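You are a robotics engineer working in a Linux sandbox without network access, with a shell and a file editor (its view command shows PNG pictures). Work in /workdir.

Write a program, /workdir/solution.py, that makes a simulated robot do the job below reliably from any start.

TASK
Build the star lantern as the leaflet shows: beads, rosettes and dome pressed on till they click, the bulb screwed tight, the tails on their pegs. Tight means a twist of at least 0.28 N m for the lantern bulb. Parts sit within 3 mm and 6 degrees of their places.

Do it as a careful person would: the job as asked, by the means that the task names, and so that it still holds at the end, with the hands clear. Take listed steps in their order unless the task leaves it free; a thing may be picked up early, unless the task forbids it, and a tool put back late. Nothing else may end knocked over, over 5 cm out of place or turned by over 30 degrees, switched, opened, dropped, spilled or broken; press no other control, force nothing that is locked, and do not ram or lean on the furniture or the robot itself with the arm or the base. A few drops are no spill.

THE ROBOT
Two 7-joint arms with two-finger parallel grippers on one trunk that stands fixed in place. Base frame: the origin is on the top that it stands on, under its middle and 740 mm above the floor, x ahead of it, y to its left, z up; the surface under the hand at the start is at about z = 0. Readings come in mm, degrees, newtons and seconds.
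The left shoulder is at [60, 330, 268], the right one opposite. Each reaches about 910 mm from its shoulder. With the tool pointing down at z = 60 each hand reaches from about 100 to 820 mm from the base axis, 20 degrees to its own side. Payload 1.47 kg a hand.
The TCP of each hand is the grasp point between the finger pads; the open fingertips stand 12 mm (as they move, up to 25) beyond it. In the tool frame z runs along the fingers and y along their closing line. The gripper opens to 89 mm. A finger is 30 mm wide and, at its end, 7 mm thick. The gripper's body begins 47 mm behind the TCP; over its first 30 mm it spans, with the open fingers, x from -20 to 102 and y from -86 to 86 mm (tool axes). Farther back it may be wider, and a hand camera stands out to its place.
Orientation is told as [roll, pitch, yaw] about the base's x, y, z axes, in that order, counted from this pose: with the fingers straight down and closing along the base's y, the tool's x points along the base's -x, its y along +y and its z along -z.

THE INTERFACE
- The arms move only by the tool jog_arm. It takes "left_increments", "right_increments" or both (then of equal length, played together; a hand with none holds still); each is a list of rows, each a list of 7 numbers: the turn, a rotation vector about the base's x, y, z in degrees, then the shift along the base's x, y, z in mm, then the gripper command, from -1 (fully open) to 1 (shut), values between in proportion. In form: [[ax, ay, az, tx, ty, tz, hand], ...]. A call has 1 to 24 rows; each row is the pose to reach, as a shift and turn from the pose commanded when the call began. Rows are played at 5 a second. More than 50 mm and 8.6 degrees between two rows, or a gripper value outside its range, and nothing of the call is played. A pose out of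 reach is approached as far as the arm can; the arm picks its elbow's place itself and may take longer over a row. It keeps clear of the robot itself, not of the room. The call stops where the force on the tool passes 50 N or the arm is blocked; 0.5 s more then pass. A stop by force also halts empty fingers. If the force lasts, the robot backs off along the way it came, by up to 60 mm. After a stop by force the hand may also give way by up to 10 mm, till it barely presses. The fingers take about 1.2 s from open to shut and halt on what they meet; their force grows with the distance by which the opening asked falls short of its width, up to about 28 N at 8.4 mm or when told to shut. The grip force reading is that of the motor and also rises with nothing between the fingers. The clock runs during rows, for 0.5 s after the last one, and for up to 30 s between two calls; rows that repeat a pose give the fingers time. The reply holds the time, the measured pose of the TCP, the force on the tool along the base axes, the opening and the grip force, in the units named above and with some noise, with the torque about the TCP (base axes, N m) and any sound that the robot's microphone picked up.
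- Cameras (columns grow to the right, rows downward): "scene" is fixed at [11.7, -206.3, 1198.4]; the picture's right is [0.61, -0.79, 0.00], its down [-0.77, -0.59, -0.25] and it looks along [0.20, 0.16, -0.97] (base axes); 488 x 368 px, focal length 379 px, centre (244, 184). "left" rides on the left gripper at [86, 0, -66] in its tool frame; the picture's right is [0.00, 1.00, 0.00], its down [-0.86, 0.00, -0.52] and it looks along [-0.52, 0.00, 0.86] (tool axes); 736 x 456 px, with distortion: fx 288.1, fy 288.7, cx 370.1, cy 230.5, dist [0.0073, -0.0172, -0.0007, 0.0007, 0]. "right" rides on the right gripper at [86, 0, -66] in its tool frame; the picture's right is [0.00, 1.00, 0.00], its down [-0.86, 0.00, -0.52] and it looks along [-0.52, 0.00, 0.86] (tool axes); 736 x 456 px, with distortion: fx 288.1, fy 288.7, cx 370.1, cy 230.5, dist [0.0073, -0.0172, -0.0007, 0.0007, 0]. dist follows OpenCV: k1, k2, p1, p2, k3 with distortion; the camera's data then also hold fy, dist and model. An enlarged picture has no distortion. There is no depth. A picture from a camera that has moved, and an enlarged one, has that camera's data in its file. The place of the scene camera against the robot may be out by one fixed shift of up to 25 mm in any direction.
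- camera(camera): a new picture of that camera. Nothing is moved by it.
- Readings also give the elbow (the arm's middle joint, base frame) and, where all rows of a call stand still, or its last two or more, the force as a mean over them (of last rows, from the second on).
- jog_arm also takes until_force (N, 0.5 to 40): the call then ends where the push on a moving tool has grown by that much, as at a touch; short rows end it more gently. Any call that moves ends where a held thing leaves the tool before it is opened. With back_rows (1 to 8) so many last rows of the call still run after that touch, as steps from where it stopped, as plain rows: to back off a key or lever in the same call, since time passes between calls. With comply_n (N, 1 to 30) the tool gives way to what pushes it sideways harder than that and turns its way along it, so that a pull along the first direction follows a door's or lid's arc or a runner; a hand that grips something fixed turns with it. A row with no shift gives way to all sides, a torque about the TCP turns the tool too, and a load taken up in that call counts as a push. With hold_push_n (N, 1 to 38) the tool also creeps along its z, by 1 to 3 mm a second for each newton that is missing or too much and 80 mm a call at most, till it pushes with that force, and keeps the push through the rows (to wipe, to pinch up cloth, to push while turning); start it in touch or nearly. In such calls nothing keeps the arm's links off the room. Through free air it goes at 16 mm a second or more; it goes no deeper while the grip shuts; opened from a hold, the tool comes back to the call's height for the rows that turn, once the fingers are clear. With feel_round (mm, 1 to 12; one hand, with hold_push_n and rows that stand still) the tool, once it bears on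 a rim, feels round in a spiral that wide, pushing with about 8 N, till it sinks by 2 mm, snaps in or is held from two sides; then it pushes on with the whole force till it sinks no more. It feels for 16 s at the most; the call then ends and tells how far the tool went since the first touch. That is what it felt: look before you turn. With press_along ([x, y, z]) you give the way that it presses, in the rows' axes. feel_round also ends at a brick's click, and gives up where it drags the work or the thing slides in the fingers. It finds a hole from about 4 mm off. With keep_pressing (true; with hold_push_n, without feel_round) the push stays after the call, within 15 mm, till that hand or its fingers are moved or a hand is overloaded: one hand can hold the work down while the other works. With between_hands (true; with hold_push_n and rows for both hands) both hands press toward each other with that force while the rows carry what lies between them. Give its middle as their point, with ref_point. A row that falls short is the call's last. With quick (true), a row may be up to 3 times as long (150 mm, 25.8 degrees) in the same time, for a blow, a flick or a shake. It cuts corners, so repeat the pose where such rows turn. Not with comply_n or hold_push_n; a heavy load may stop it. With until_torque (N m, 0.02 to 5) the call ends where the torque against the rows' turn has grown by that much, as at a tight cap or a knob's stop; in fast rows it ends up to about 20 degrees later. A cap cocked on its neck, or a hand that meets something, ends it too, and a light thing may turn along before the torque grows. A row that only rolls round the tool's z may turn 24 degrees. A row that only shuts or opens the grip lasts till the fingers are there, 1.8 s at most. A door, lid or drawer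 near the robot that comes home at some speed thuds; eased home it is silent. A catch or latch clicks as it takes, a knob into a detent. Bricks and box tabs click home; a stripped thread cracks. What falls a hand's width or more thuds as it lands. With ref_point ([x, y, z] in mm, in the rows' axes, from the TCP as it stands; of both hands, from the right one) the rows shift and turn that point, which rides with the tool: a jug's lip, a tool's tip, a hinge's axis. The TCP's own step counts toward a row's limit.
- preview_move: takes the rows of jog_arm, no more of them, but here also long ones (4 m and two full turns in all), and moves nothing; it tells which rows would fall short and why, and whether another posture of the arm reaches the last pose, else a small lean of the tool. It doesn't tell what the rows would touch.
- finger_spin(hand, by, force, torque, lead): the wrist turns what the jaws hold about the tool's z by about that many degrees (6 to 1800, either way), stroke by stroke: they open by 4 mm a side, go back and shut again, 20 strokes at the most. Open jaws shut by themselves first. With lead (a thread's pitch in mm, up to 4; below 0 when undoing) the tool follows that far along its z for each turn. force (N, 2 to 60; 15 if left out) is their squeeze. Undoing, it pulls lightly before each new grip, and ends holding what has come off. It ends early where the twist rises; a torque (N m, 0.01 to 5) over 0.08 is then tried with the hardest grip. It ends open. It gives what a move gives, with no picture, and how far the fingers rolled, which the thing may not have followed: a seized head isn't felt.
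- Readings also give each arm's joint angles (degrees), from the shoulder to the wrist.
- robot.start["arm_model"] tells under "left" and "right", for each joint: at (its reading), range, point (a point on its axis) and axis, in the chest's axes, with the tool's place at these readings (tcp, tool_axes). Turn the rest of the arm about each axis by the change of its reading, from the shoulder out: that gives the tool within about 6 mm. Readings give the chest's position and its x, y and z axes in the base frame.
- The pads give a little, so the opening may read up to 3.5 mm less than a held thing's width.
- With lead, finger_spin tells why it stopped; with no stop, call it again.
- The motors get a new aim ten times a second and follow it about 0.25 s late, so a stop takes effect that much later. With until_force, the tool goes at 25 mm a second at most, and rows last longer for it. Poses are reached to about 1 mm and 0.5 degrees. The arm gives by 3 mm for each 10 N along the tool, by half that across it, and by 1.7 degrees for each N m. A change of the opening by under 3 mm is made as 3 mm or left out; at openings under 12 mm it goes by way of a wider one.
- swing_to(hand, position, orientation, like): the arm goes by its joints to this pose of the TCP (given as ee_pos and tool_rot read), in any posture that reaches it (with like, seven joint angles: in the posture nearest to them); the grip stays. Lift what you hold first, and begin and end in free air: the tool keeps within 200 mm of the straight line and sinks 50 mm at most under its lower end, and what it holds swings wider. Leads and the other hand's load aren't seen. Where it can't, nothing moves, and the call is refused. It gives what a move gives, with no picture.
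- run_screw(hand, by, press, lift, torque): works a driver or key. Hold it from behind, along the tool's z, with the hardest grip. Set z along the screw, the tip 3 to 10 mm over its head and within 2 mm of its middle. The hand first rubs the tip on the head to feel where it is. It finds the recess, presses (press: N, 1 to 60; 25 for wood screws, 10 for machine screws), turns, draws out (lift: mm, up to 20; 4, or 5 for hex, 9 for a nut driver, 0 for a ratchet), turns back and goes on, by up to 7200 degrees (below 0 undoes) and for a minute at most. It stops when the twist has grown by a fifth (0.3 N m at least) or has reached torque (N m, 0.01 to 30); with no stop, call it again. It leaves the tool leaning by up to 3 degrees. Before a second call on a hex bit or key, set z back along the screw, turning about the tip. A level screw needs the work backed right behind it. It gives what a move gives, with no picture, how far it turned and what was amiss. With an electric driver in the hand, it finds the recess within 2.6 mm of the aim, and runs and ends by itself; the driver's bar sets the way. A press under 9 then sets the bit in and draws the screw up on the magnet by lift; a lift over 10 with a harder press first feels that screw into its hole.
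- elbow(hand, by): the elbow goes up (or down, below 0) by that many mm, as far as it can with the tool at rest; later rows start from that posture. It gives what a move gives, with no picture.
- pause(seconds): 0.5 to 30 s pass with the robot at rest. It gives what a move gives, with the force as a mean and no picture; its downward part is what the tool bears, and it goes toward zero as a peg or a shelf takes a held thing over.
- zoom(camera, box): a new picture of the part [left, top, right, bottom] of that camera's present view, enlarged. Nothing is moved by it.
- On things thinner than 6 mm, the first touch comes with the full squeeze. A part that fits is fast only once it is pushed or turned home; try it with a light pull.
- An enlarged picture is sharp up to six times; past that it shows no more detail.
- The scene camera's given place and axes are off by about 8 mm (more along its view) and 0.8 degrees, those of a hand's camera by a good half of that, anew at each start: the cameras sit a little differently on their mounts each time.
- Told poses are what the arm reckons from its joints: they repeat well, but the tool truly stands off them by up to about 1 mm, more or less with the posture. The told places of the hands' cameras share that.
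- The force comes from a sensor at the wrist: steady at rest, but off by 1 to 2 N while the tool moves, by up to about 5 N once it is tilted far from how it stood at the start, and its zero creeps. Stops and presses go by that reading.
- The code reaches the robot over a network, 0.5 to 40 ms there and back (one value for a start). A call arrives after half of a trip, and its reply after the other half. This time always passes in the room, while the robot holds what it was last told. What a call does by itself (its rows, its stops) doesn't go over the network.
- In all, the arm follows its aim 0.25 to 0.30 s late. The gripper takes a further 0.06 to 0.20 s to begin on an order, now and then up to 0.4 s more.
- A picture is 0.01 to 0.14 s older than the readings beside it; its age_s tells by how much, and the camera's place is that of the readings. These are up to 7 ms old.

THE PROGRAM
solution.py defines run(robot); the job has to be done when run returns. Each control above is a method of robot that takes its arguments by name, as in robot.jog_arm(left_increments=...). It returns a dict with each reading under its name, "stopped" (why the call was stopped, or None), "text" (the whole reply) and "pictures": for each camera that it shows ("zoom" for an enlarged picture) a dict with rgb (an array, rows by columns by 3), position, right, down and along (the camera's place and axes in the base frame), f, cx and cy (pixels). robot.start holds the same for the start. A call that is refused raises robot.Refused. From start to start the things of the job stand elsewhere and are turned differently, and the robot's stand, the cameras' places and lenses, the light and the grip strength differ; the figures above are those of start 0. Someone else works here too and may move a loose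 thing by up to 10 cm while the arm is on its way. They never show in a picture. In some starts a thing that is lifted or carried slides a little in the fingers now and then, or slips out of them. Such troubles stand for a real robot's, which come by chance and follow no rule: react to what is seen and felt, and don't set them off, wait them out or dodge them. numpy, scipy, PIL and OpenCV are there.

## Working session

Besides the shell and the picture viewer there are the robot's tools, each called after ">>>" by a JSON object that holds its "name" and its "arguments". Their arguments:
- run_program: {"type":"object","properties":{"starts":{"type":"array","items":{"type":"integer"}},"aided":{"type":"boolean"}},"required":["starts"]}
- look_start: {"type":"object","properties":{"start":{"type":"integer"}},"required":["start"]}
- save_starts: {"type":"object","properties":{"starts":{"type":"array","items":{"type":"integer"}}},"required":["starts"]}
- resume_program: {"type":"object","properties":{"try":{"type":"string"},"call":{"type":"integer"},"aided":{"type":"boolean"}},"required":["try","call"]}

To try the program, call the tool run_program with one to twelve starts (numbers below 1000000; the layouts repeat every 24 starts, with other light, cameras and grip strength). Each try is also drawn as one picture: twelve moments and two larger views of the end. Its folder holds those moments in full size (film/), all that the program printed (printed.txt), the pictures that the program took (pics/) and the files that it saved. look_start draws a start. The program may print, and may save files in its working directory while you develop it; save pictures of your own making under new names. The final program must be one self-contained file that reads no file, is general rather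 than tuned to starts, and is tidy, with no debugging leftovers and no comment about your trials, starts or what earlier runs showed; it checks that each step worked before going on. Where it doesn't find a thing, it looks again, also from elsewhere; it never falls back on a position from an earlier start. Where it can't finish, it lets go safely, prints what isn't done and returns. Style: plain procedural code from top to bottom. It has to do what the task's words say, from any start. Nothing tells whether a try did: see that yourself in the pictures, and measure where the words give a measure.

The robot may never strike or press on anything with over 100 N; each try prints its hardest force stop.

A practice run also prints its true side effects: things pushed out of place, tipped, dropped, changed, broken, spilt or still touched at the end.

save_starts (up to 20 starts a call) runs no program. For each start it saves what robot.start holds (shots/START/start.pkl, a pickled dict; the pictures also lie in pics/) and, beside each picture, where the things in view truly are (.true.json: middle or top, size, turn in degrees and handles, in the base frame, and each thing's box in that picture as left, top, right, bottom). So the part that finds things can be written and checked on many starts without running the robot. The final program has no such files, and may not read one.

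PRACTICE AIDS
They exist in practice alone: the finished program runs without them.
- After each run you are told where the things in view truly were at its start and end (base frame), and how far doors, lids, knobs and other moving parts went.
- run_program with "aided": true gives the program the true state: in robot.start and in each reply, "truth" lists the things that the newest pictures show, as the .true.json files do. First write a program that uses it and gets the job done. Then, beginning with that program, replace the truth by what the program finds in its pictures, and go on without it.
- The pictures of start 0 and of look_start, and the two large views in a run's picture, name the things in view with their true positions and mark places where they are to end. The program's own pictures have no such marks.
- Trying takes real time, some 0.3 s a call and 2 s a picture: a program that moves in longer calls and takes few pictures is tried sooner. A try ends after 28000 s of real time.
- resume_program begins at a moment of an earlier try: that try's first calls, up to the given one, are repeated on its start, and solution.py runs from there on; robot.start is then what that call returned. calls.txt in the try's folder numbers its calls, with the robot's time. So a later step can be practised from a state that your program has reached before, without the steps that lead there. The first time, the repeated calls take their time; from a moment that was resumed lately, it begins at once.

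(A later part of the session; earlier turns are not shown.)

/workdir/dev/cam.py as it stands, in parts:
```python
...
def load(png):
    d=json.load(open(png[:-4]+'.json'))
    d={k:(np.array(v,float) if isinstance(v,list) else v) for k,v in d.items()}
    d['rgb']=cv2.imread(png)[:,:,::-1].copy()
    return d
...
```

>>> {"name": "run_program", "arguments": {"starts": [24,25,26,27,28,29,30,31,32,33,34,35], "aided": true}}

```text
start 24: the program ran to its end; ended at 43 s after 28 calls; force stops 0; side effects: none; picture: runs/007_start24/film.png
truly, at the start (base frame, mm): lantern frame middle [292.0, -186.0, 21.0], turned -176.0 degrees; red star point middle [293.0, 285.0, 10.0], turned 176.0 degrees; red star point middle [165.0, 95.0, 10.0], turned -32.0 degrees; red star point middle [163.0, 252.0, 10.0], turned 74.0 degrees; red star point middle [186.0, 392.0, 10.0], turned -111.0 degrees; red star point middle [346.0, 34.0, 10.0], turned 43.0 degrees; blue collar middle [422.0, 202.0, 9.0], turned -9.0 degrees; pink lantern tail middle [555.0, 305.0, 7.0], turned -52.0 degrees; pink lantern tail middle [424.0, 336.0, 7.0], turned 166.0 degrees; yellow bead middle [470.0, -463.0, 9.0], turned -60.0 degrees; green rosette middle [176.0, -474.0, 9.0], turned -47.0 degrees; yellow bead middle [315.0, -455.0, 9.0], turned 168.0 degrees; green rosette middle [300.0, -387.0, 9.0], turned 127.0 degrees; yellow bead middle [246.0, -375.0, 9.0], turned 176.0 degrees; green rosette middle [117.0, -491.0, 9.0], turned -170.0 degrees; yellow bead middle [213.0, -550.0, 9.0], turned -78.0 degrees
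truly, at the end (base frame, mm): lantern frame middle [292.0, -186.0, 21.0], turned -176.0 degrees; red star point middle [293.0, 285.0, 10.0], turned 176.0 degrees; red star point middle [165.0, 95.0, 10.0], turned -32.0 degrees; red star point middle [163.0, 252.0, 10.0], turned 74.0 degrees; red star point middle [186.0, 392.0, 10.0], turned -111.0 degrees; red star point middle [346.0, 34.0, 10.0], turned 43.0 degrees; blue collar middle [422.0, 202.0, 9.0], turned -9.0 degrees; pink lantern tail middle [555.0, 305.0, 7.0], turned -52.0 degrees; pink lantern tail middle [424.0, 336.0, 7.0], turned 166.0 degrees; yellow bead middle [470.0, -463.0, 9.0], turned -60.0 degrees; green rosette middle [176.0, -474.0, 9.0], turned -47.0 degrees; yellow bead middle [315.0, -455.0, 9.0], turned 168.0 degrees; green rosette middle [300.0, -387.0, 9.0], turned 127.0 degrees; yellow bead middle [246.0, -375.0, 9.0], turned 176.0 degrees; green rosette middle [117.0, -491.0, 9.0], turned -170.0 degrees; yellow bead middle [213.0, -550.0, 9.0], turned -78.0 degrees

start 25: the program ran to its end; ended at 43 s after 28 calls; force stops 0; side effects: none; picture: runs/007_start25/film.png
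truly, at the start (base frame, mm): lantern frame middle [377.0, -106.0, 21.0], turned -88.0 degrees; red star point middle [522.0, 389.0, 10.0], turned 84.0 degrees; red star point middle [246.0, 129.0, 10.0], turned -10.0 degrees; red star point middle [642.0, 236.0, 10.0], turned -3.0 degrees; red star point middle [236.0, 444.0, 10.0], turned -113.0 degrees; red star point middle [268.0, 283.0, 10.0], turned -59.0 degrees; blue collar middle [412.0, 277.0, 9.0], turned -90.0 degrees; pink lantern tail middle [442.0, 151.0, 7.0], turned -89.0 degrees; pink lantern tail middle [392.0, 481.0, 7.0], turned 136.0 degrees; yellow bead middle [466.0, -298.0, 9.0], turned -3.0 degrees; green rosette middle [181.0, -192.0, 9.0], turned -74.0 degrees; yellow bead middle [545.0, -287.0, 9.0], turned 72.0 degrees; green rosette middle [252.0, -306.0, 9.0], turned -160.0 degrees; yellow bead middle [155.0, -296.0, 9.0], turned -22.0 degrees; green rosette middle [506.0, -383.0, 9.0], turned 170.0 degrees; yellow bead middle [287.0, -440.0, 9.0], turned 44.0 degrees
truly, at the end (base frame, mm): lantern frame middle [377.0, -106.0, 21.0], turned -88.0 degrees; red star point middle [522.0, 389.0, 10.0], turned 84.0 degrees; red star point middle [246.0, 129.0, 10.0], turned -10.0 degrees; red star point middle [642.0, 236.0, 10.0], turned -3.0 degrees; red star point middle [236.0, 444.0, 10.0], turned -113.0 degrees; red star point middle [268.0, 283.0, 10.0], turned -59.0 degrees; blue collar middle [412.0, 277.0, 9.0], turned -90.0 degrees; pink lantern tail middle [442.0, 151.0, 7.0], turned -89.0 degrees; pink lantern tail middle [392.0, 481.0, 7.0], turned 136.0 degrees; yellow bead middle [466.0, -298.0, 9.0], turned -3.0 degrees; green rosette middle [181.0, -192.0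, 9.0], turned -74.0 degrees; yellow bead middle [545.0, -287.0, 9.0], turned 72.0 degrees; green rosette middle [252.0, -306.0, 9.0], turned -160.0 degrees; yellow bead middle [155.0, -296.0, 9.0], turned -22.0 degrees; green rosette middle [506.0, -383.0, 9.0], turned 170.0 degrees; yellow bead middle [287.0, -440.0, 9.0], turned 44.0 degrees

start 26: the program ran to its end; ended at 43 s after 28 calls; force stops 0; side effects: none; picture: runs/007_start26/film.png
truly, at the start (base frame, mm): lantern frame middle [284.0, -192.0, 21.0], turned 173.0 degrees; red star point middle [384.0, 79.0, 10.0], turned -112.0 degrees; red star point middle [246.0, 180.0, 10.0], turned -44.0 degrees; red star point middle [501.0, 171.0, 10.0], turned -87.0 degrees; blue collar middle [372.0, 376.0, 9.0], turned 86.0 degrees; pink lantern tail middle [402.0, 219.0, 7.0], turned -47.0 degrees; pink lantern tail middle [545.0, 332.0, 7.0], turned -178.0 degrees; yellow bead middle [544.0, -481.0, 9.0], turned -164.0 degrees; green rosette middle [88.0, -485.0, 9.0], turned 179.0 degrees; yellow bead middle [264.0, -416.0, 9.0], turned 165.0 degrees; green rosette middle [321.0, -430.0, 9.0], turned -24.0 degrees; yellow bead middle [486.0, -183.0, 9.0], turned -94.0 degrees; green rosette middle [129.0, -542.0, 9.0], turned -177.0 degrees; yellow bead middle [335.0, -378.0, 9.0], turned -80.0 degrees; green rosette middle [480.0, -282.0, 9.0], turned 151.0 degrees; yellow bead middle [516.0, -541.0, 9.0], turned -49.0 degrees
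truly, at the end (base frame, mm): lantern frame middle [284.0, -192.0, 21.0], turned 173.0 degrees; red star point middle [384.0, 79.0, 10.0], turned -112.0 degrees; red star point middle [246.0, 180.0, 10.0], turned -44.0 degrees; red star point middle [200.0, 43.0, 10.0], turned 173.0 degrees; red star point middle [200.0, 365.0, 10.0], turned -62.0 degrees; red star point middle [501.0, 171.0, 10.0], turned -87.0 degrees; blue collar middle [372.0, 376.0, 9.0], turned 86.0 degrees; pink lantern tail middle [402.0, 219.0, 7.0], turned -47.0 degrees; pink lantern tail middle [545.0, 332.0, 7.0], turned -178.0 degrees; yellow bead middle [544.0, -481.0, 9.0], turned -164.0 degrees; green rosette middle [88.0, -485.0, 9.0], turned 179.0 degrees; yellow bead middle [264.0, -416.0, 9.0], turned 165.0 degrees; green rosette middle [321.0, -430.0, 9.0], turned -24.0 degrees; yellow bead middle [486.0, -183.0, 9.0], turned -94.0 degrees; green rosette middle [129.0, -542.0, 9.0], turned -177.0 degrees; yellow bead middle [335.0, -378.0, 9.0], turned -80.0 degrees

start 27: the program ran to its end; ended at 43 s after 28 calls; force stops 0; side effects: none; picture: runs/007_start27/film.png
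truly, at the start (base frame, mm): lantern frame middle [359.0, -225.0, 21.0], turned -90.0 degrees; red star point middle [147.0, -90.0, 10.0], turned -46.0 degrees; red star point middle [226.0, 77.0, 10.0], turned -2.0 degrees; red star point middle [389.0, 178.0, 10.0], turned -36.0 degrees; red star point middle [225.0, 344.0, 10.0], turned 68.0 degrees; red star point middle [521.0, 146.0, 10.0], turned -99.0 degrees; blue collar middle [396.0, 49.0, 9.0], turned -94.0 degrees; pink lantern tail middle [545.0, 287.0, 7.0], turned -149.0 degrees; pink lantern tail middle [392.0, 352.0, 7.0], turned -81.0 degrees; yellow bead middle [194.0, -433.0, 9.0], turned 66.0 degrees; green rosette middle [461.0, -515.0, 9.0], turned 72.0 degrees; yellow bead middle [157.0, -272.0, 9.0], turned 85.0 degrees; green rosette middle [334.0, -489.0, 9.0], turned -105.0 degrees; yellow bead middle [249.0, -432.0, 9.0], turned -27.0 degrees; green rosette middle [586.0, -501.0, 9.0], turned -83.0 degrees; yellow bead middle [210.0, -515.0, 9.0], turned 79.0 degrees
truly, at the end (base frame, mm): lantern frame middle [359.0, -225.0, 21.0], turned -90.0 degrees; red star point middle [147.0, -90.0, 10.0], turned -46.0 degrees; red star point middle [226.0, 77.0, 10.0], turned -2.0 degrees; red star point middle [389.0, 178.0, 10.0], turned -36.0 degrees; red star point middle [225.0, 344.0, 10.0], turned 68.0 degrees; red star point middle [521.0, 146.0, 10.0], turned -99.0 degrees; blue collar middle [396.0, 49.0, 9.0], turned -94.0 degrees; pink lantern tail middle [545.0, 287.0, 7.0], turned -149.0 degrees; pink lantern tail middle [392.0, 352.0, 7.0], turned -81.0 degrees; yellow bead middle [194.0, -433.0, 9.0], turned 66.0 degrees; green rosette middle [461.0, -515.0, 9.0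], turned 72.0 degrees; yellow bead middle [157.0, -272.0, 9.0], turned 85.0 degrees; green rosette middle [334.0, -489.0, 9.0], turned -105.0 degrees; yellow bead middle [249.0, -432.0, 9.0], turned -27.0 degrees; green rosette middle [586.0, -501.0, 9.0], turned -83.0 degrees; yellow bead middle [210.0, -515.0, 9.0], turned 79.0 degrees

start 28: the program ran to its end; ended at 41 s after 28 calls; force stops 0; side effects: none; picture: runs/007_start28/film.png
truly, at the start (base frame, mm): lantern frame middle [359.0, -225.0, 21.0], turned -90.0 degrees; red star point middle [259.0, 85.0, 10.0], turned 4.0 degrees; red star point middle [189.0, 193.0, 10.0], turned -160.0 degrees; red star point middle [422.0, -1.0, 10.0], turned -40.0 degrees; red star point middle [218.0, 381.0, 10.0], turned -144.0 degrees; red star point middle [552.0, 152.0, 10.0], turned -4.0 degrees; blue collar middle [378.0, 128.0, 9.0], turned -178.0 degrees; pink lantern tail middle [520.0, 231.0, 7.0], turned 173.0 degrees; pink lantern tail middle [498.0, 344.0, 7.0], turned -65.0 degrees; yellow bead middle [506.0, -469.0, 9.0], turned 95.0 degrees; green rosette middle [280.0, -499.0, 9.0], turned 155.0 degrees; yellow bead middle [370.0, -559.0, 9.0], turned -86.0 degrees; green rosette middle [218.0, -543.0, 9.0], turned 62.0 degrees; yellow bead middle [330.0, -485.0, 9.0], turned 174.0 degrees; green rosette middle [356.0, -620.0, 9.0], turned 73.0 degrees; yellow bead middle [533.0, -556.0, 9.0], turned -36.0 degrees
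truly, at the end (base frame, mm): lantern frame middle [359.0, -225.0, 21.0], turned -90.0 degrees; red star point middle [259.0, 85.0, 10.0], turned 4.0 degrees; red star point middle [189.0, 193.0, 10.0], turned -160.0 degrees; red star point middle [422.0, -1.0, 10.0], turned -40.0 degrees; red star point middle [218.0, 381.0, 10.0], turned -144.0 degrees; red star point middle [552.0, 152.0, 10.0], turned -4.0 degrees; blue collar middle [378.0, 128.0, 9.0], turned -178.0 degrees; pink lantern tail middle [520.0, 231.0, 7.0], turned 173.0 degrees; pink lantern tail middle [498.0, 344.0, 7.0], turned -65.0 degrees; yellow bead middle [506.0, -469.0, 9.0], turned 95.0 degrees; green rosette middle [280.0, -499.0, 9.0], turned 155.0 degrees; yellow bead middle [370.0, -559.0, 9.0], turned -86.0 degrees; green rosette middle [218.0, -543.0, 9.0], turned 62.0 degrees; yellow bead middle [330.0, -485.0, 9.0], turned 174.0 degrees; green rosette middle [356.0, -620.0, 9.0], turned 73.0 degrees; yellow bead middle [533.0, -556.0, 9.0], turned -36.0 degrees

start 29: the program ran to its end; ended at 44 s after 28 calls; force stops 0; side effects: none; picture: runs/007_start29/film.png
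truly, at the start (base frame, mm): lantern frame middle [269.0, 244.0, 21.0], turned 93.0 degrees; red star point middle [312.0, 489.0, 10.0], turned 169.0 degrees; red star point middle [116.0, 584.0, 10.0], turned 161.0 degrees; red star point middle [181.0, 473.0, 10.0], turned -83.0 degrees; red star point middle [112.0, 719.0, 10.0], turned 20.0 degrees; red star point middle [475.0, 445.0, 10.0], turned -179.0 degrees; blue collar middle [513.0, 593.0, 9.0], turned -50.0 degrees; pink lantern tail middle [307.0, 628.0, 7.0], turned 66.0 degrees; pink lantern tail middle [404.0, 759.0, 7.0], turned -71.0 degrees; yellow bead middle [236.0, 60.0, 9.0], turned -131.0 degrees; yellow bead middle [524.0, 5.0, 9.0], turned 83.0 degrees; green rosette middle [461.0, -130.0, 9.0], turned 59.0 degrees; yellow bead middle [487.0, 186.0, 9.0], turned 79.0 degrees; green rosette middle [298.0, -152.0, 9.0], turned -113.0 degrees; yellow bead middle [480.0, -181.0, 9.0], turned -179.0 degrees; green rosette middle [600.0, -56.0, 9.0], turned -81.0 degrees
truly, at the end (base frame, mm): lantern frame middle [269.0, 244.0, 21.0], turned 93.0 degrees; red star point middle [312.0, 489.0, 10.0], turned 169.0 degrees; red star point middle [116.0, 584.0, 10.0], turned 161.0 degrees; red star point middle [181.0, 473.0, 10.0], turned -83.0 degrees; red star point middle [112.0, 719.0, 10.0], turned 20.0 degrees; red star point middle [475.0, 445.0, 10.0], turned -179.0 degrees; blue collar middle [513.0, 593.0, 9.0], turned -50.0 degrees; pink lantern tail middle [307.0, 628.0, 7.0], turned 66.0 degrees; pink lantern tail middle [404.0, 759.0, 7.0], turned -71.0 degrees; yellow bead middle [236.0, 60.0, 9.0], turned -131.0 degrees; green rosette middle [162.0, -13.0, 9.0], turned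 -117.0 degrees; yellow bead middle [524.0, 5.0, 9.0], turned 83.0 degrees; green rosette middle [461.0, -130.0, 9.0], turned 59.0 degrees; yellow bead middle [487.0, 186.0, 9.0], turned 79.0 degrees; green rosette middle [298.0, -152.0, 9.0], turned -113.0 degrees; yellow bead middle [480.0, -181.0, 9.0], turned -179.0 degrees

start 30: the program ran to its end; ended at 45 s after 28 calls; force stops 0; side effects: none; picture: runs/007_start30/film.png
truly, at the start (base frame, mm): lantern frame middle [359.0, -125.0, 21.0], turned -90.0 degrees; red star point middle [266.0, 150.0, 10.0], turned -176.0 degrees; red star point middle [249.0, 442.0, 10.0], turned 26.0 degrees; red star point middle [428.0, 92.0, 10.0], turned 29.0 degrees; blue collar middle [413.0, 242.0, 9.0], turned -90.0 degrees; pink lantern tail middle [551.0, 312.0, 7.0], turned -112.0 degrees; pink lantern tail middle [302.0, 284.0, 7.0], turned -69.0 degrees; yellow bead middle [505.0, -338.0, 9.0], turned -15.0 degrees; green rosette middle [152.0, -504.0, 9.0], turned 107.0 degrees; yellow bead middle [672.0, -354.0, 9.0], turned 109.0 degrees; green rosette middle [608.0, -315.0, 9.0], turned -132.0 degrees; yellow bead middle [144.0, -203.0, 9.0], turned -115.0 degrees; green rosette middle [344.0, -302.0, 9.0], turned -107.0 degrees; yellow bead middle [476.0, -294.0, 9.0], turned -148.0 degrees; green rosette middle [295.0, -464.0, 9.0], turned 79.0 degrees; yellow bead middle [467.0, -398.0, 9.0], turned 170.0 degrees
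truly, at the end (base frame, mm): lantern frame middle [359.0, -125.0, 21.0], turned -90.0 degrees; red star point middle [266.0, 150.0, 10.0], turned -176.0 degrees; red star point middle [148.0, 163.0, 10.0], turned -78.0 degrees; red star point middle [175.0, 301.0, 10.0], turned 28.0 degrees; red star point middle [249.0, 442.0, 10.0], turned 26.0 degrees; red star point middle [428.0, 92.0, 10.0], turned 29.0 degrees; blue collar middle [413.0, 242.0, 9.0], turned -90.0 degrees; pink lantern tail middle [551.0, 312.0, 7.0], turned -112.0 degrees; pink lantern tail middle [302.0, 284.0, 7.0], turned -69.0 degrees; yellow bead middle [505.0, -338.0, 9.0], turned -15.0 degrees; green rosette middle [152.0, -504.0, 9.0], turned 107.0 degrees; yellow bead middle [672.0, -354.0, 9.0], turned 109.0 degrees; green rosette middle [608.0, -315.0, 9.0], turned -132.0 degrees; yellow bead middle [144.0, -203.0, 9.0], turned -115.0 degrees; green rosette middle [344.0, -302.0, 9.0], turned -107.0 degrees; yellow bead middle [476.0, -294.0, 9.0], turned -148.0 degrees

start 31: the program ran to its end; ended at 43 s after 28 calls; force stops 0; side effects: none; picture: runs/007_start31/film.png
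truly, at the start (base frame, mm): lantern frame middle [359.0, -125.0, 21.0], turned -90.0 degrees; red star point middle [226.0, 97.0, 10.0], turned -17.0 degrees; red star point middle [308.0, 418.0, 10.0], turned 148.0 degrees; red star point middle [585.0, 251.0, 10.0], turned -119.0 degrees; red star point middle [363.0, 122.0, 10.0], turned -87.0 degrees; blue collar middle [413.0, 266.0, 9.0], turned -87.0 degrees; pink lantern tail middle [466.0, 423.0, 7.0], turned -10.0 degrees; yellow bead middle [560.0, -325.0, 9.0], turned -134.0 degrees; green rosette middle [625.0, -364.0, 9.0], turned 73.0 degrees; yellow bead middle [340.0, -525.0, 9.0], turned 82.0 degrees; green rosette middle [326.0, -467.0, 9.0], turned 41.0 degrees; yellow bead middle [276.0, -383.0, 9.0], turned 166.0 degrees; yellow bead middle [218.0, -326.0, 9.0], turned 25.0 degrees; green rosette middle [496.0, -411.0, 9.0], turned 138.0 degrees; yellow bead middle [475.0, -310.0, 9.0], turned 111.0 degrees; green rosette middle [332.0, -332.0, 9.0], turned -177.0 degrees
truly, at the end (base frame, mm): lantern frame middle [359.0, -125.0, 21.0], turned -90.0 degrees; red star point middle [226.0, 97.0, 10.0], turned -17.0 degrees; red star point middle [200.0, 265.0, 10.0], turned 29.0 degrees; red star point middle [308.0, 418.0, 10.0], turned 148.0 degrees; red star point middle [585.0, 251.0, 10.0], turned -119.0 degrees; red star point middle [363.0, 122.0, 10.0], turned -87.0 degrees; blue collar middle [413.0, 266.0, 9.0], turned -87.0 degrees; pink lantern tail middle [158.0, 432.0, 7.0], turned 165.0 degrees; pink lantern tail middle [466.0, 423.0, 7.0], turned -10.0 degrees; yellow bead middle [560.0, -325.0, 9.0], turned -134.0 degrees; green rosette middle [625.0, -364.0, 9.0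], turned 73.0 degrees; yellow bead middle [340.0, -525.0, 9.0], turned 82.0 degrees; green rosette middle [326.0, -467.0, 9.0], turned 41.0 degrees; yellow bead middle [276.0, -383.0, 9.0], turned 166.0 degrees; green rosette middle [162.0, -26.0, 9.0], turned -87.0 degrees; yellow bead middle [218.0, -326.0, 9.0], turned 25.0 degrees

start 32: the program ran to its end; ended at 42 s after 28 calls; force stops 0; side effects: none; picture: runs/007_start32/film.png
truly, at the start (base frame, mm): lantern frame middle [382.0, 381.0, 21.0], turned -88.0 degrees; red star point middle [110.0, 908.0, 10.0], turned 15.0 degrees; red star point middle [199.0, 734.0, 10.0], turned -75.0 degrees; red star point middle [104.0, 556.0, 10.0], turned 171.0 degrees; red star point middle [632.0, 849.0, 10.0], turned 28.0 degrees; red star point middle [440.0, 644.0, 10.0], turned 92.0 degrees; blue collar middle [388.0, 787.0, 9.0], turned 34.0 degrees; pink lantern tail middle [524.0, 775.0, 7.0], turned -91.0 degrees; pink lantern tail middle [286.0, 935.0, 7.0], turned -140.0 degrees; yellow bead middle [574.0, 171.0, 9.0], turned 37.0 degrees; green rosette middle [221.0, 129.0, 9.0], turned -112.0 degrees; yellow bead middle [401.0, 123.0, 9.0], turned 148.0 degrees; green rosette middle [341.0, 25.0, 9.0], turned -54.0 degrees; yellow bead middle [238.0, -25.0, 9.0], turned 117.0 degrees; green rosette middle [301.0, 142.0, 9.0], turned 77.0 degrees; yellow bead middle [562.0, 38.0, 9.0], turned -65.0 degrees
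truly, at the end (base frame, mm): lantern frame middle [382.0, 381.0, 21.0], turned -88.0 degrees; red star point middle [110.0, 908.0, 10.0], turned 15.0 degrees; red star point middle [199.0, 734.0, 10.0], turned -75.0 degrees; red star point middle [104.0, 556.0, 10.0], turned 171.0 degrees; red star point middle [632.0, 849.0, 10.0], turned 28.0 degrees; red star point middle [440.0, 644.0, 10.0], turned 92.0 degrees; blue collar middle [388.0, 787.0, 9.0], turned 34.0 degrees; pink lantern tail middle [524.0, 775.0, 7.0], turned -91.0 degrees; pink lantern tail middle [286.0, 935.0, 7.0], turned -140.0 degrees; yellow bead middle [574.0, 171.0, 9.0], turned 37.0 degrees; green rosette middle [221.0, 129.0, 9.0], turned -112.0 degrees; yellow bead middle [401.0, 123.0, 9.0], turned 148.0 degrees; green rosette middle [341.0, 25.0, 9.0], turned -54.0 degrees; yellow bead middle [238.0, -25.0, 9.0], turned 117.0 degrees; green rosette middle [301.0, 142.0, 9.0], turned 77.0 degrees; yellow bead middle [562.0, 38.0, 9.0], turned -65.0 degrees

start 33: the program ran to its end; ended at 45 s after 28 calls; force stops 0; side effects: none; picture: runs/007_start33/film.png
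truly, at the start (base frame, mm): lantern frame middle [283.0, -220.0, 21.0], turned -180.0 degrees; red star point middle [291.0, 50.0, 10.0], turned 171.0 degrees; red star point middle [184.0, 278.0, 10.0], turned 74.0 degrees; red star point middle [305.0, 352.0, 10.0], turned -153.0 degrees; red star point middle [421.0, 31.0, 10.0], turned 110.0 degrees; blue collar middle [313.0, 226.0, 9.0], turned 73.0 degrees; pink lantern tail middle [539.0, 200.0, 7.0], turned -57.0 degrees; pink lantern tail middle [528.0, 341.0, 7.0], turned 24.0 degrees; yellow bead middle [486.0, -386.0, 9.0], turned 57.0 degrees; green rosette middle [172.0, -602.0, 9.0], turned 160.0 degrees; yellow bead middle [476.0, -436.0, 9.0], turned 12.0 degrees; green rosette middle [463.0, -521.0, 9.0], turned -49.0 degrees; yellow bead middle [636.0, -417.0, 9.0], turned 69.0 degrees; green rosette middle [162.0, -400.0, 9.0], turned -166.0 degrees; yellow bead middle [359.0, -525.0, 9.0], turned 22.0 degrees; green rosette middle [298.0, -523.0, 9.0], turned 107.0 degrees
truly, at the end (base frame, mm): lantern frame middle [283.0, -220.0, 21.0], turned -180.0 degrees; red star point middle [140.0, 139.0, 10.0], turned 161.0 degrees; red star point middle [291.0, 50.0, 10.0], turned 171.0 degrees; red star point middle [184.0, 278.0, 10.0], turned 74.0 degrees; red star point middle [305.0, 352.0, 10.0], turned -153.0 degrees; red star point middle [421.0, 31.0, 10.0], turned 110.0 degrees; blue collar middle [313.0, 226.0, 9.0], turned 73.0 degrees; pink lantern tail middle [539.0, 200.0, 7.0], turned -57.0 degrees; pink lantern tail middle [528.0, 341.0, 7.0], turned 24.0 degrees; yellow bead middle [486.0, -386.0, 9.0], turned 57.0 degrees; green rosette middle [172.0, -602.0, 9.0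], turned 160.0 degrees; yellow bead middle [476.0, -436.0, 9.0], turned 12.0 degrees; green rosette middle [463.0, -521.0, 9.0], turned -49.0 degrees; yellow bead middle [636.0, -417.0, 9.0], turned 69.0 degrees; green rosette middle [162.0, -400.0, 9.0], turned -166.0 degrees; yellow bead middle [359.0, -525.0, 9.0], turned 22.0 degrees

start 34: the program ran to its end; ended at 42 s after 28 calls; force stops 0; side effects: none; picture: runs/007_start34/film.png
truly, at the start (base frame, mm): lantern frame middle [359.0, -125.0, 21.0], turned -90.0 degrees; red star point middle [295.0, 81.0, 10.0], turned 84.0 degrees; red star point middle [183.0, 126.0, 10.0], turned 123.0 degrees; red star point middle [427.0, 269.0, 10.0], turned 27.0 degrees; red star point middle [227.0, 402.0, 10.0], turned 173.0 degrees; red star point middle [417.0, 127.0, 10.0], turned -12.0 degrees; blue collar middle [638.0, 254.0, 9.0], turned -118.0 degrees; pink lantern tail middle [399.0, 494.0, 7.0], turned 6.0 degrees; pink lantern tail middle [536.0, 378.0, 7.0], turned -87.0 degrees; yellow bead middle [460.0, 56.0, 9.0], turned -124.0 degrees; green rosette middle [335.0, -441.0, 9.0], turned -13.0 degrees; yellow bead middle [103.0, -128.0, 9.0], turned 69.0 degrees; green rosette middle [197.0, -506.0, 9.0], turned 65.0 degrees; yellow bead middle [498.0, -465.0, 9.0], turned -131.0 degrees; green rosette middle [263.0, -370.0, 9.0], turned -138.0 degrees; yellow bead middle [335.0, -308.0, 9.0], turned -28.0 degrees
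truly, at the end (base frame, mm): lantern frame middle [359.0, -125.0, 21.0], turned -90.0 degrees; red star point middle [295.0, 81.0, 10.0], turned 84.0 degrees; red star point middle [183.0, 126.0, 10.0], turned 123.0 degrees; red star point middle [427.0, 269.0, 10.0], turned 27.0 degrees; red star point middle [227.0, 402.0, 10.0], turned 173.0 degrees; red star point middle [417.0, 127.0, 10.0], turned -12.0 degrees; blue collar middle [638.0, 254.0, 9.0], turned -118.0 degrees; pink lantern tail middle [399.0, 494.0, 7.0], turned 6.0 degrees; pink lantern tail middle [536.0, 378.0, 7.0], turned -87.0 degrees; yellow bead middle [460.0, 56.0, 9.0], turned -124.0 degrees; green rosette middle [335.0, -441.0, 9.0], turned -13.0 degrees; yellow bead middle [103.0, -128.0, 9.0], turned 69.0 degrees; green rosette middle [197.0, -506.0, 9.0], turned 65.0 degrees; yellow bead middle [498.0, -465.0, 9.0], turned -131.0 degrees; green rosette middle [263.0, -370.0, 9.0], turned -138.0 degrees; yellow bead middle [335.0, -308.0, 9.0], turned -28.0 degrees

start 35: the program ran to its end; ended at 42 s after 28 calls; force stops 0; side effects: none; picture: runs/007_start35/film.png
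truly, at the start (base frame, mm): lantern frame middle [358.0, -124.0, 21.0], turned -92.0 degrees; red star point middle [543.0, 272.0, 10.0], turned -62.0 degrees; red star point middle [283.0, 149.0, 10.0], turned 169.0 degrees; red star point middle [263.0, 298.0, 10.0], turned -60.0 degrees; red star point middle [250.0, 478.0, 10.0], turned -46.0 degrees; red star point middle [406.0, 146.0, 10.0], turned -163.0 degrees; blue collar middle [112.0, 48.0, 9.0], turned -85.0 degrees; pink lantern tail middle [504.0, 398.0, 7.0], turned -4.0 degrees; pink lantern tail middle [499.0, 511.0, 7.0], turned -169.0 degrees; yellow bead middle [344.0, -457.0, 9.0], turned -7.0 degrees; green rosette middle [381.0, -386.0, 9.0], turned -140.0 degrees; yellow bead middle [249.0, -309.0, 9.0], turned -144.0 degrees; green rosette middle [534.0, -449.0, 9.0], turned -60.0 degrees; yellow bead middle [306.0, -425.0, 9.0], turned -95.0 degrees; green rosette middle [483.0, -313.0, 9.0], turned 69.0 degrees; yellow bead middle [384.0, -439.0, 9.0], turned 108.0 degrees
truly, at the end (base frame, mm): lantern frame middle [358.0, -124.0, 21.0], turned -92.0 degrees; red star point middle [543.0, 272.0, 10.0], turned -62.0 degrees; red star point middle [283.0, 149.0, 10.0], turned 169.0 degrees; red star point middle [263.0, 298.0, 10.0], turned -60.0 degrees; red star point middle [250.0, 478.0, 10.0], turned -46.0 degrees; red star point middle [406.0, 146.0, 10.0], turned -163.0 degrees; blue collar middle [112.0, 48.0, 9.0], turned -85.0 degrees; pink lantern tail middle [504.0, 398.0, 7.0], turned -4.0 degrees; pink lantern tail middle [499.0, 511.0, 7.0], turned -169.0 degrees; yellow bead middle [344.0, -457.0, 9.0], turned -7.0 degrees; green rosette middle [381.0, -386.0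, 9.0], turned -140.0 degrees; yellow bead middle [249.0, -309.0, 9.0], turned -144.0 degrees; green rosette middle [534.0, -449.0, 9.0], turned -60.0 degrees; yellow bead middle [306.0, -425.0, 9.0], turned -95.0 degrees; green rosette middle [483.0, -313.0, 9.0], turned 69.0 degrees; yellow bead middle [384.0, -439.0, 9.0], turned 108.0 degrees
```

```bash
cd /workdir; ls runs/007_start24 runs/007_start24/pics | head -40 | tr '\n' ' '; python3 - <<'E'
import pickle,glob
s=set()
for f in glob.glob('runs/007_*/truth.pkl'):
    for t in pickle.load(open(f,'rb')): s.add((t['name'],tuple(t['size']),tuple(t['foot_top_z']),tuple(t.keys())))
for x in s: print(x[:3],x[3][6:])
E
df -h /workdir
```

```text
runs/007_start24: calls.txt film film.png pics printed.txt solution.py truth.pkl  runs/007_start24/pics: 000_left.json 000_left.png 000_right.json 000_right.png 000_scene.json 000_scene.png 007_left.json 007_left.png 009_left.json 009_left.png 012_left.json 012_left.png 014_left.json 014_left.png 018_right.json 018_right.png 020_right.json 020_right.png 022_right.json 022_right.png 025_right.json 025_right.png 029_right.json 029_right.png 031_right.json 031_right.png 034_right.json 034_right.png ('pink lantern tail', (106.0, 36.0, 14.0), (0.0, 14.0)) ()
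('red star point', (95.0, 61.0, 19.0), (0.0, 19.0)) ()
('yellow bead', (19.0, 19.0, 17.0), (0.0, 17.0)) ()
('blue collar', (98.0, 98.0, 18.0), (0.0, 18.0)) ()
('green rosette', (34.0, 34.0, 18.0), (0.0, 18.0)) ()
('lantern frame', (274.0, 279.0, 41.0), (0.0, 41.0)) ()
Filesystem      Size  Used Avail Use% Mounted on
/dev/vda        252G  1.6G   80G   2% /
```

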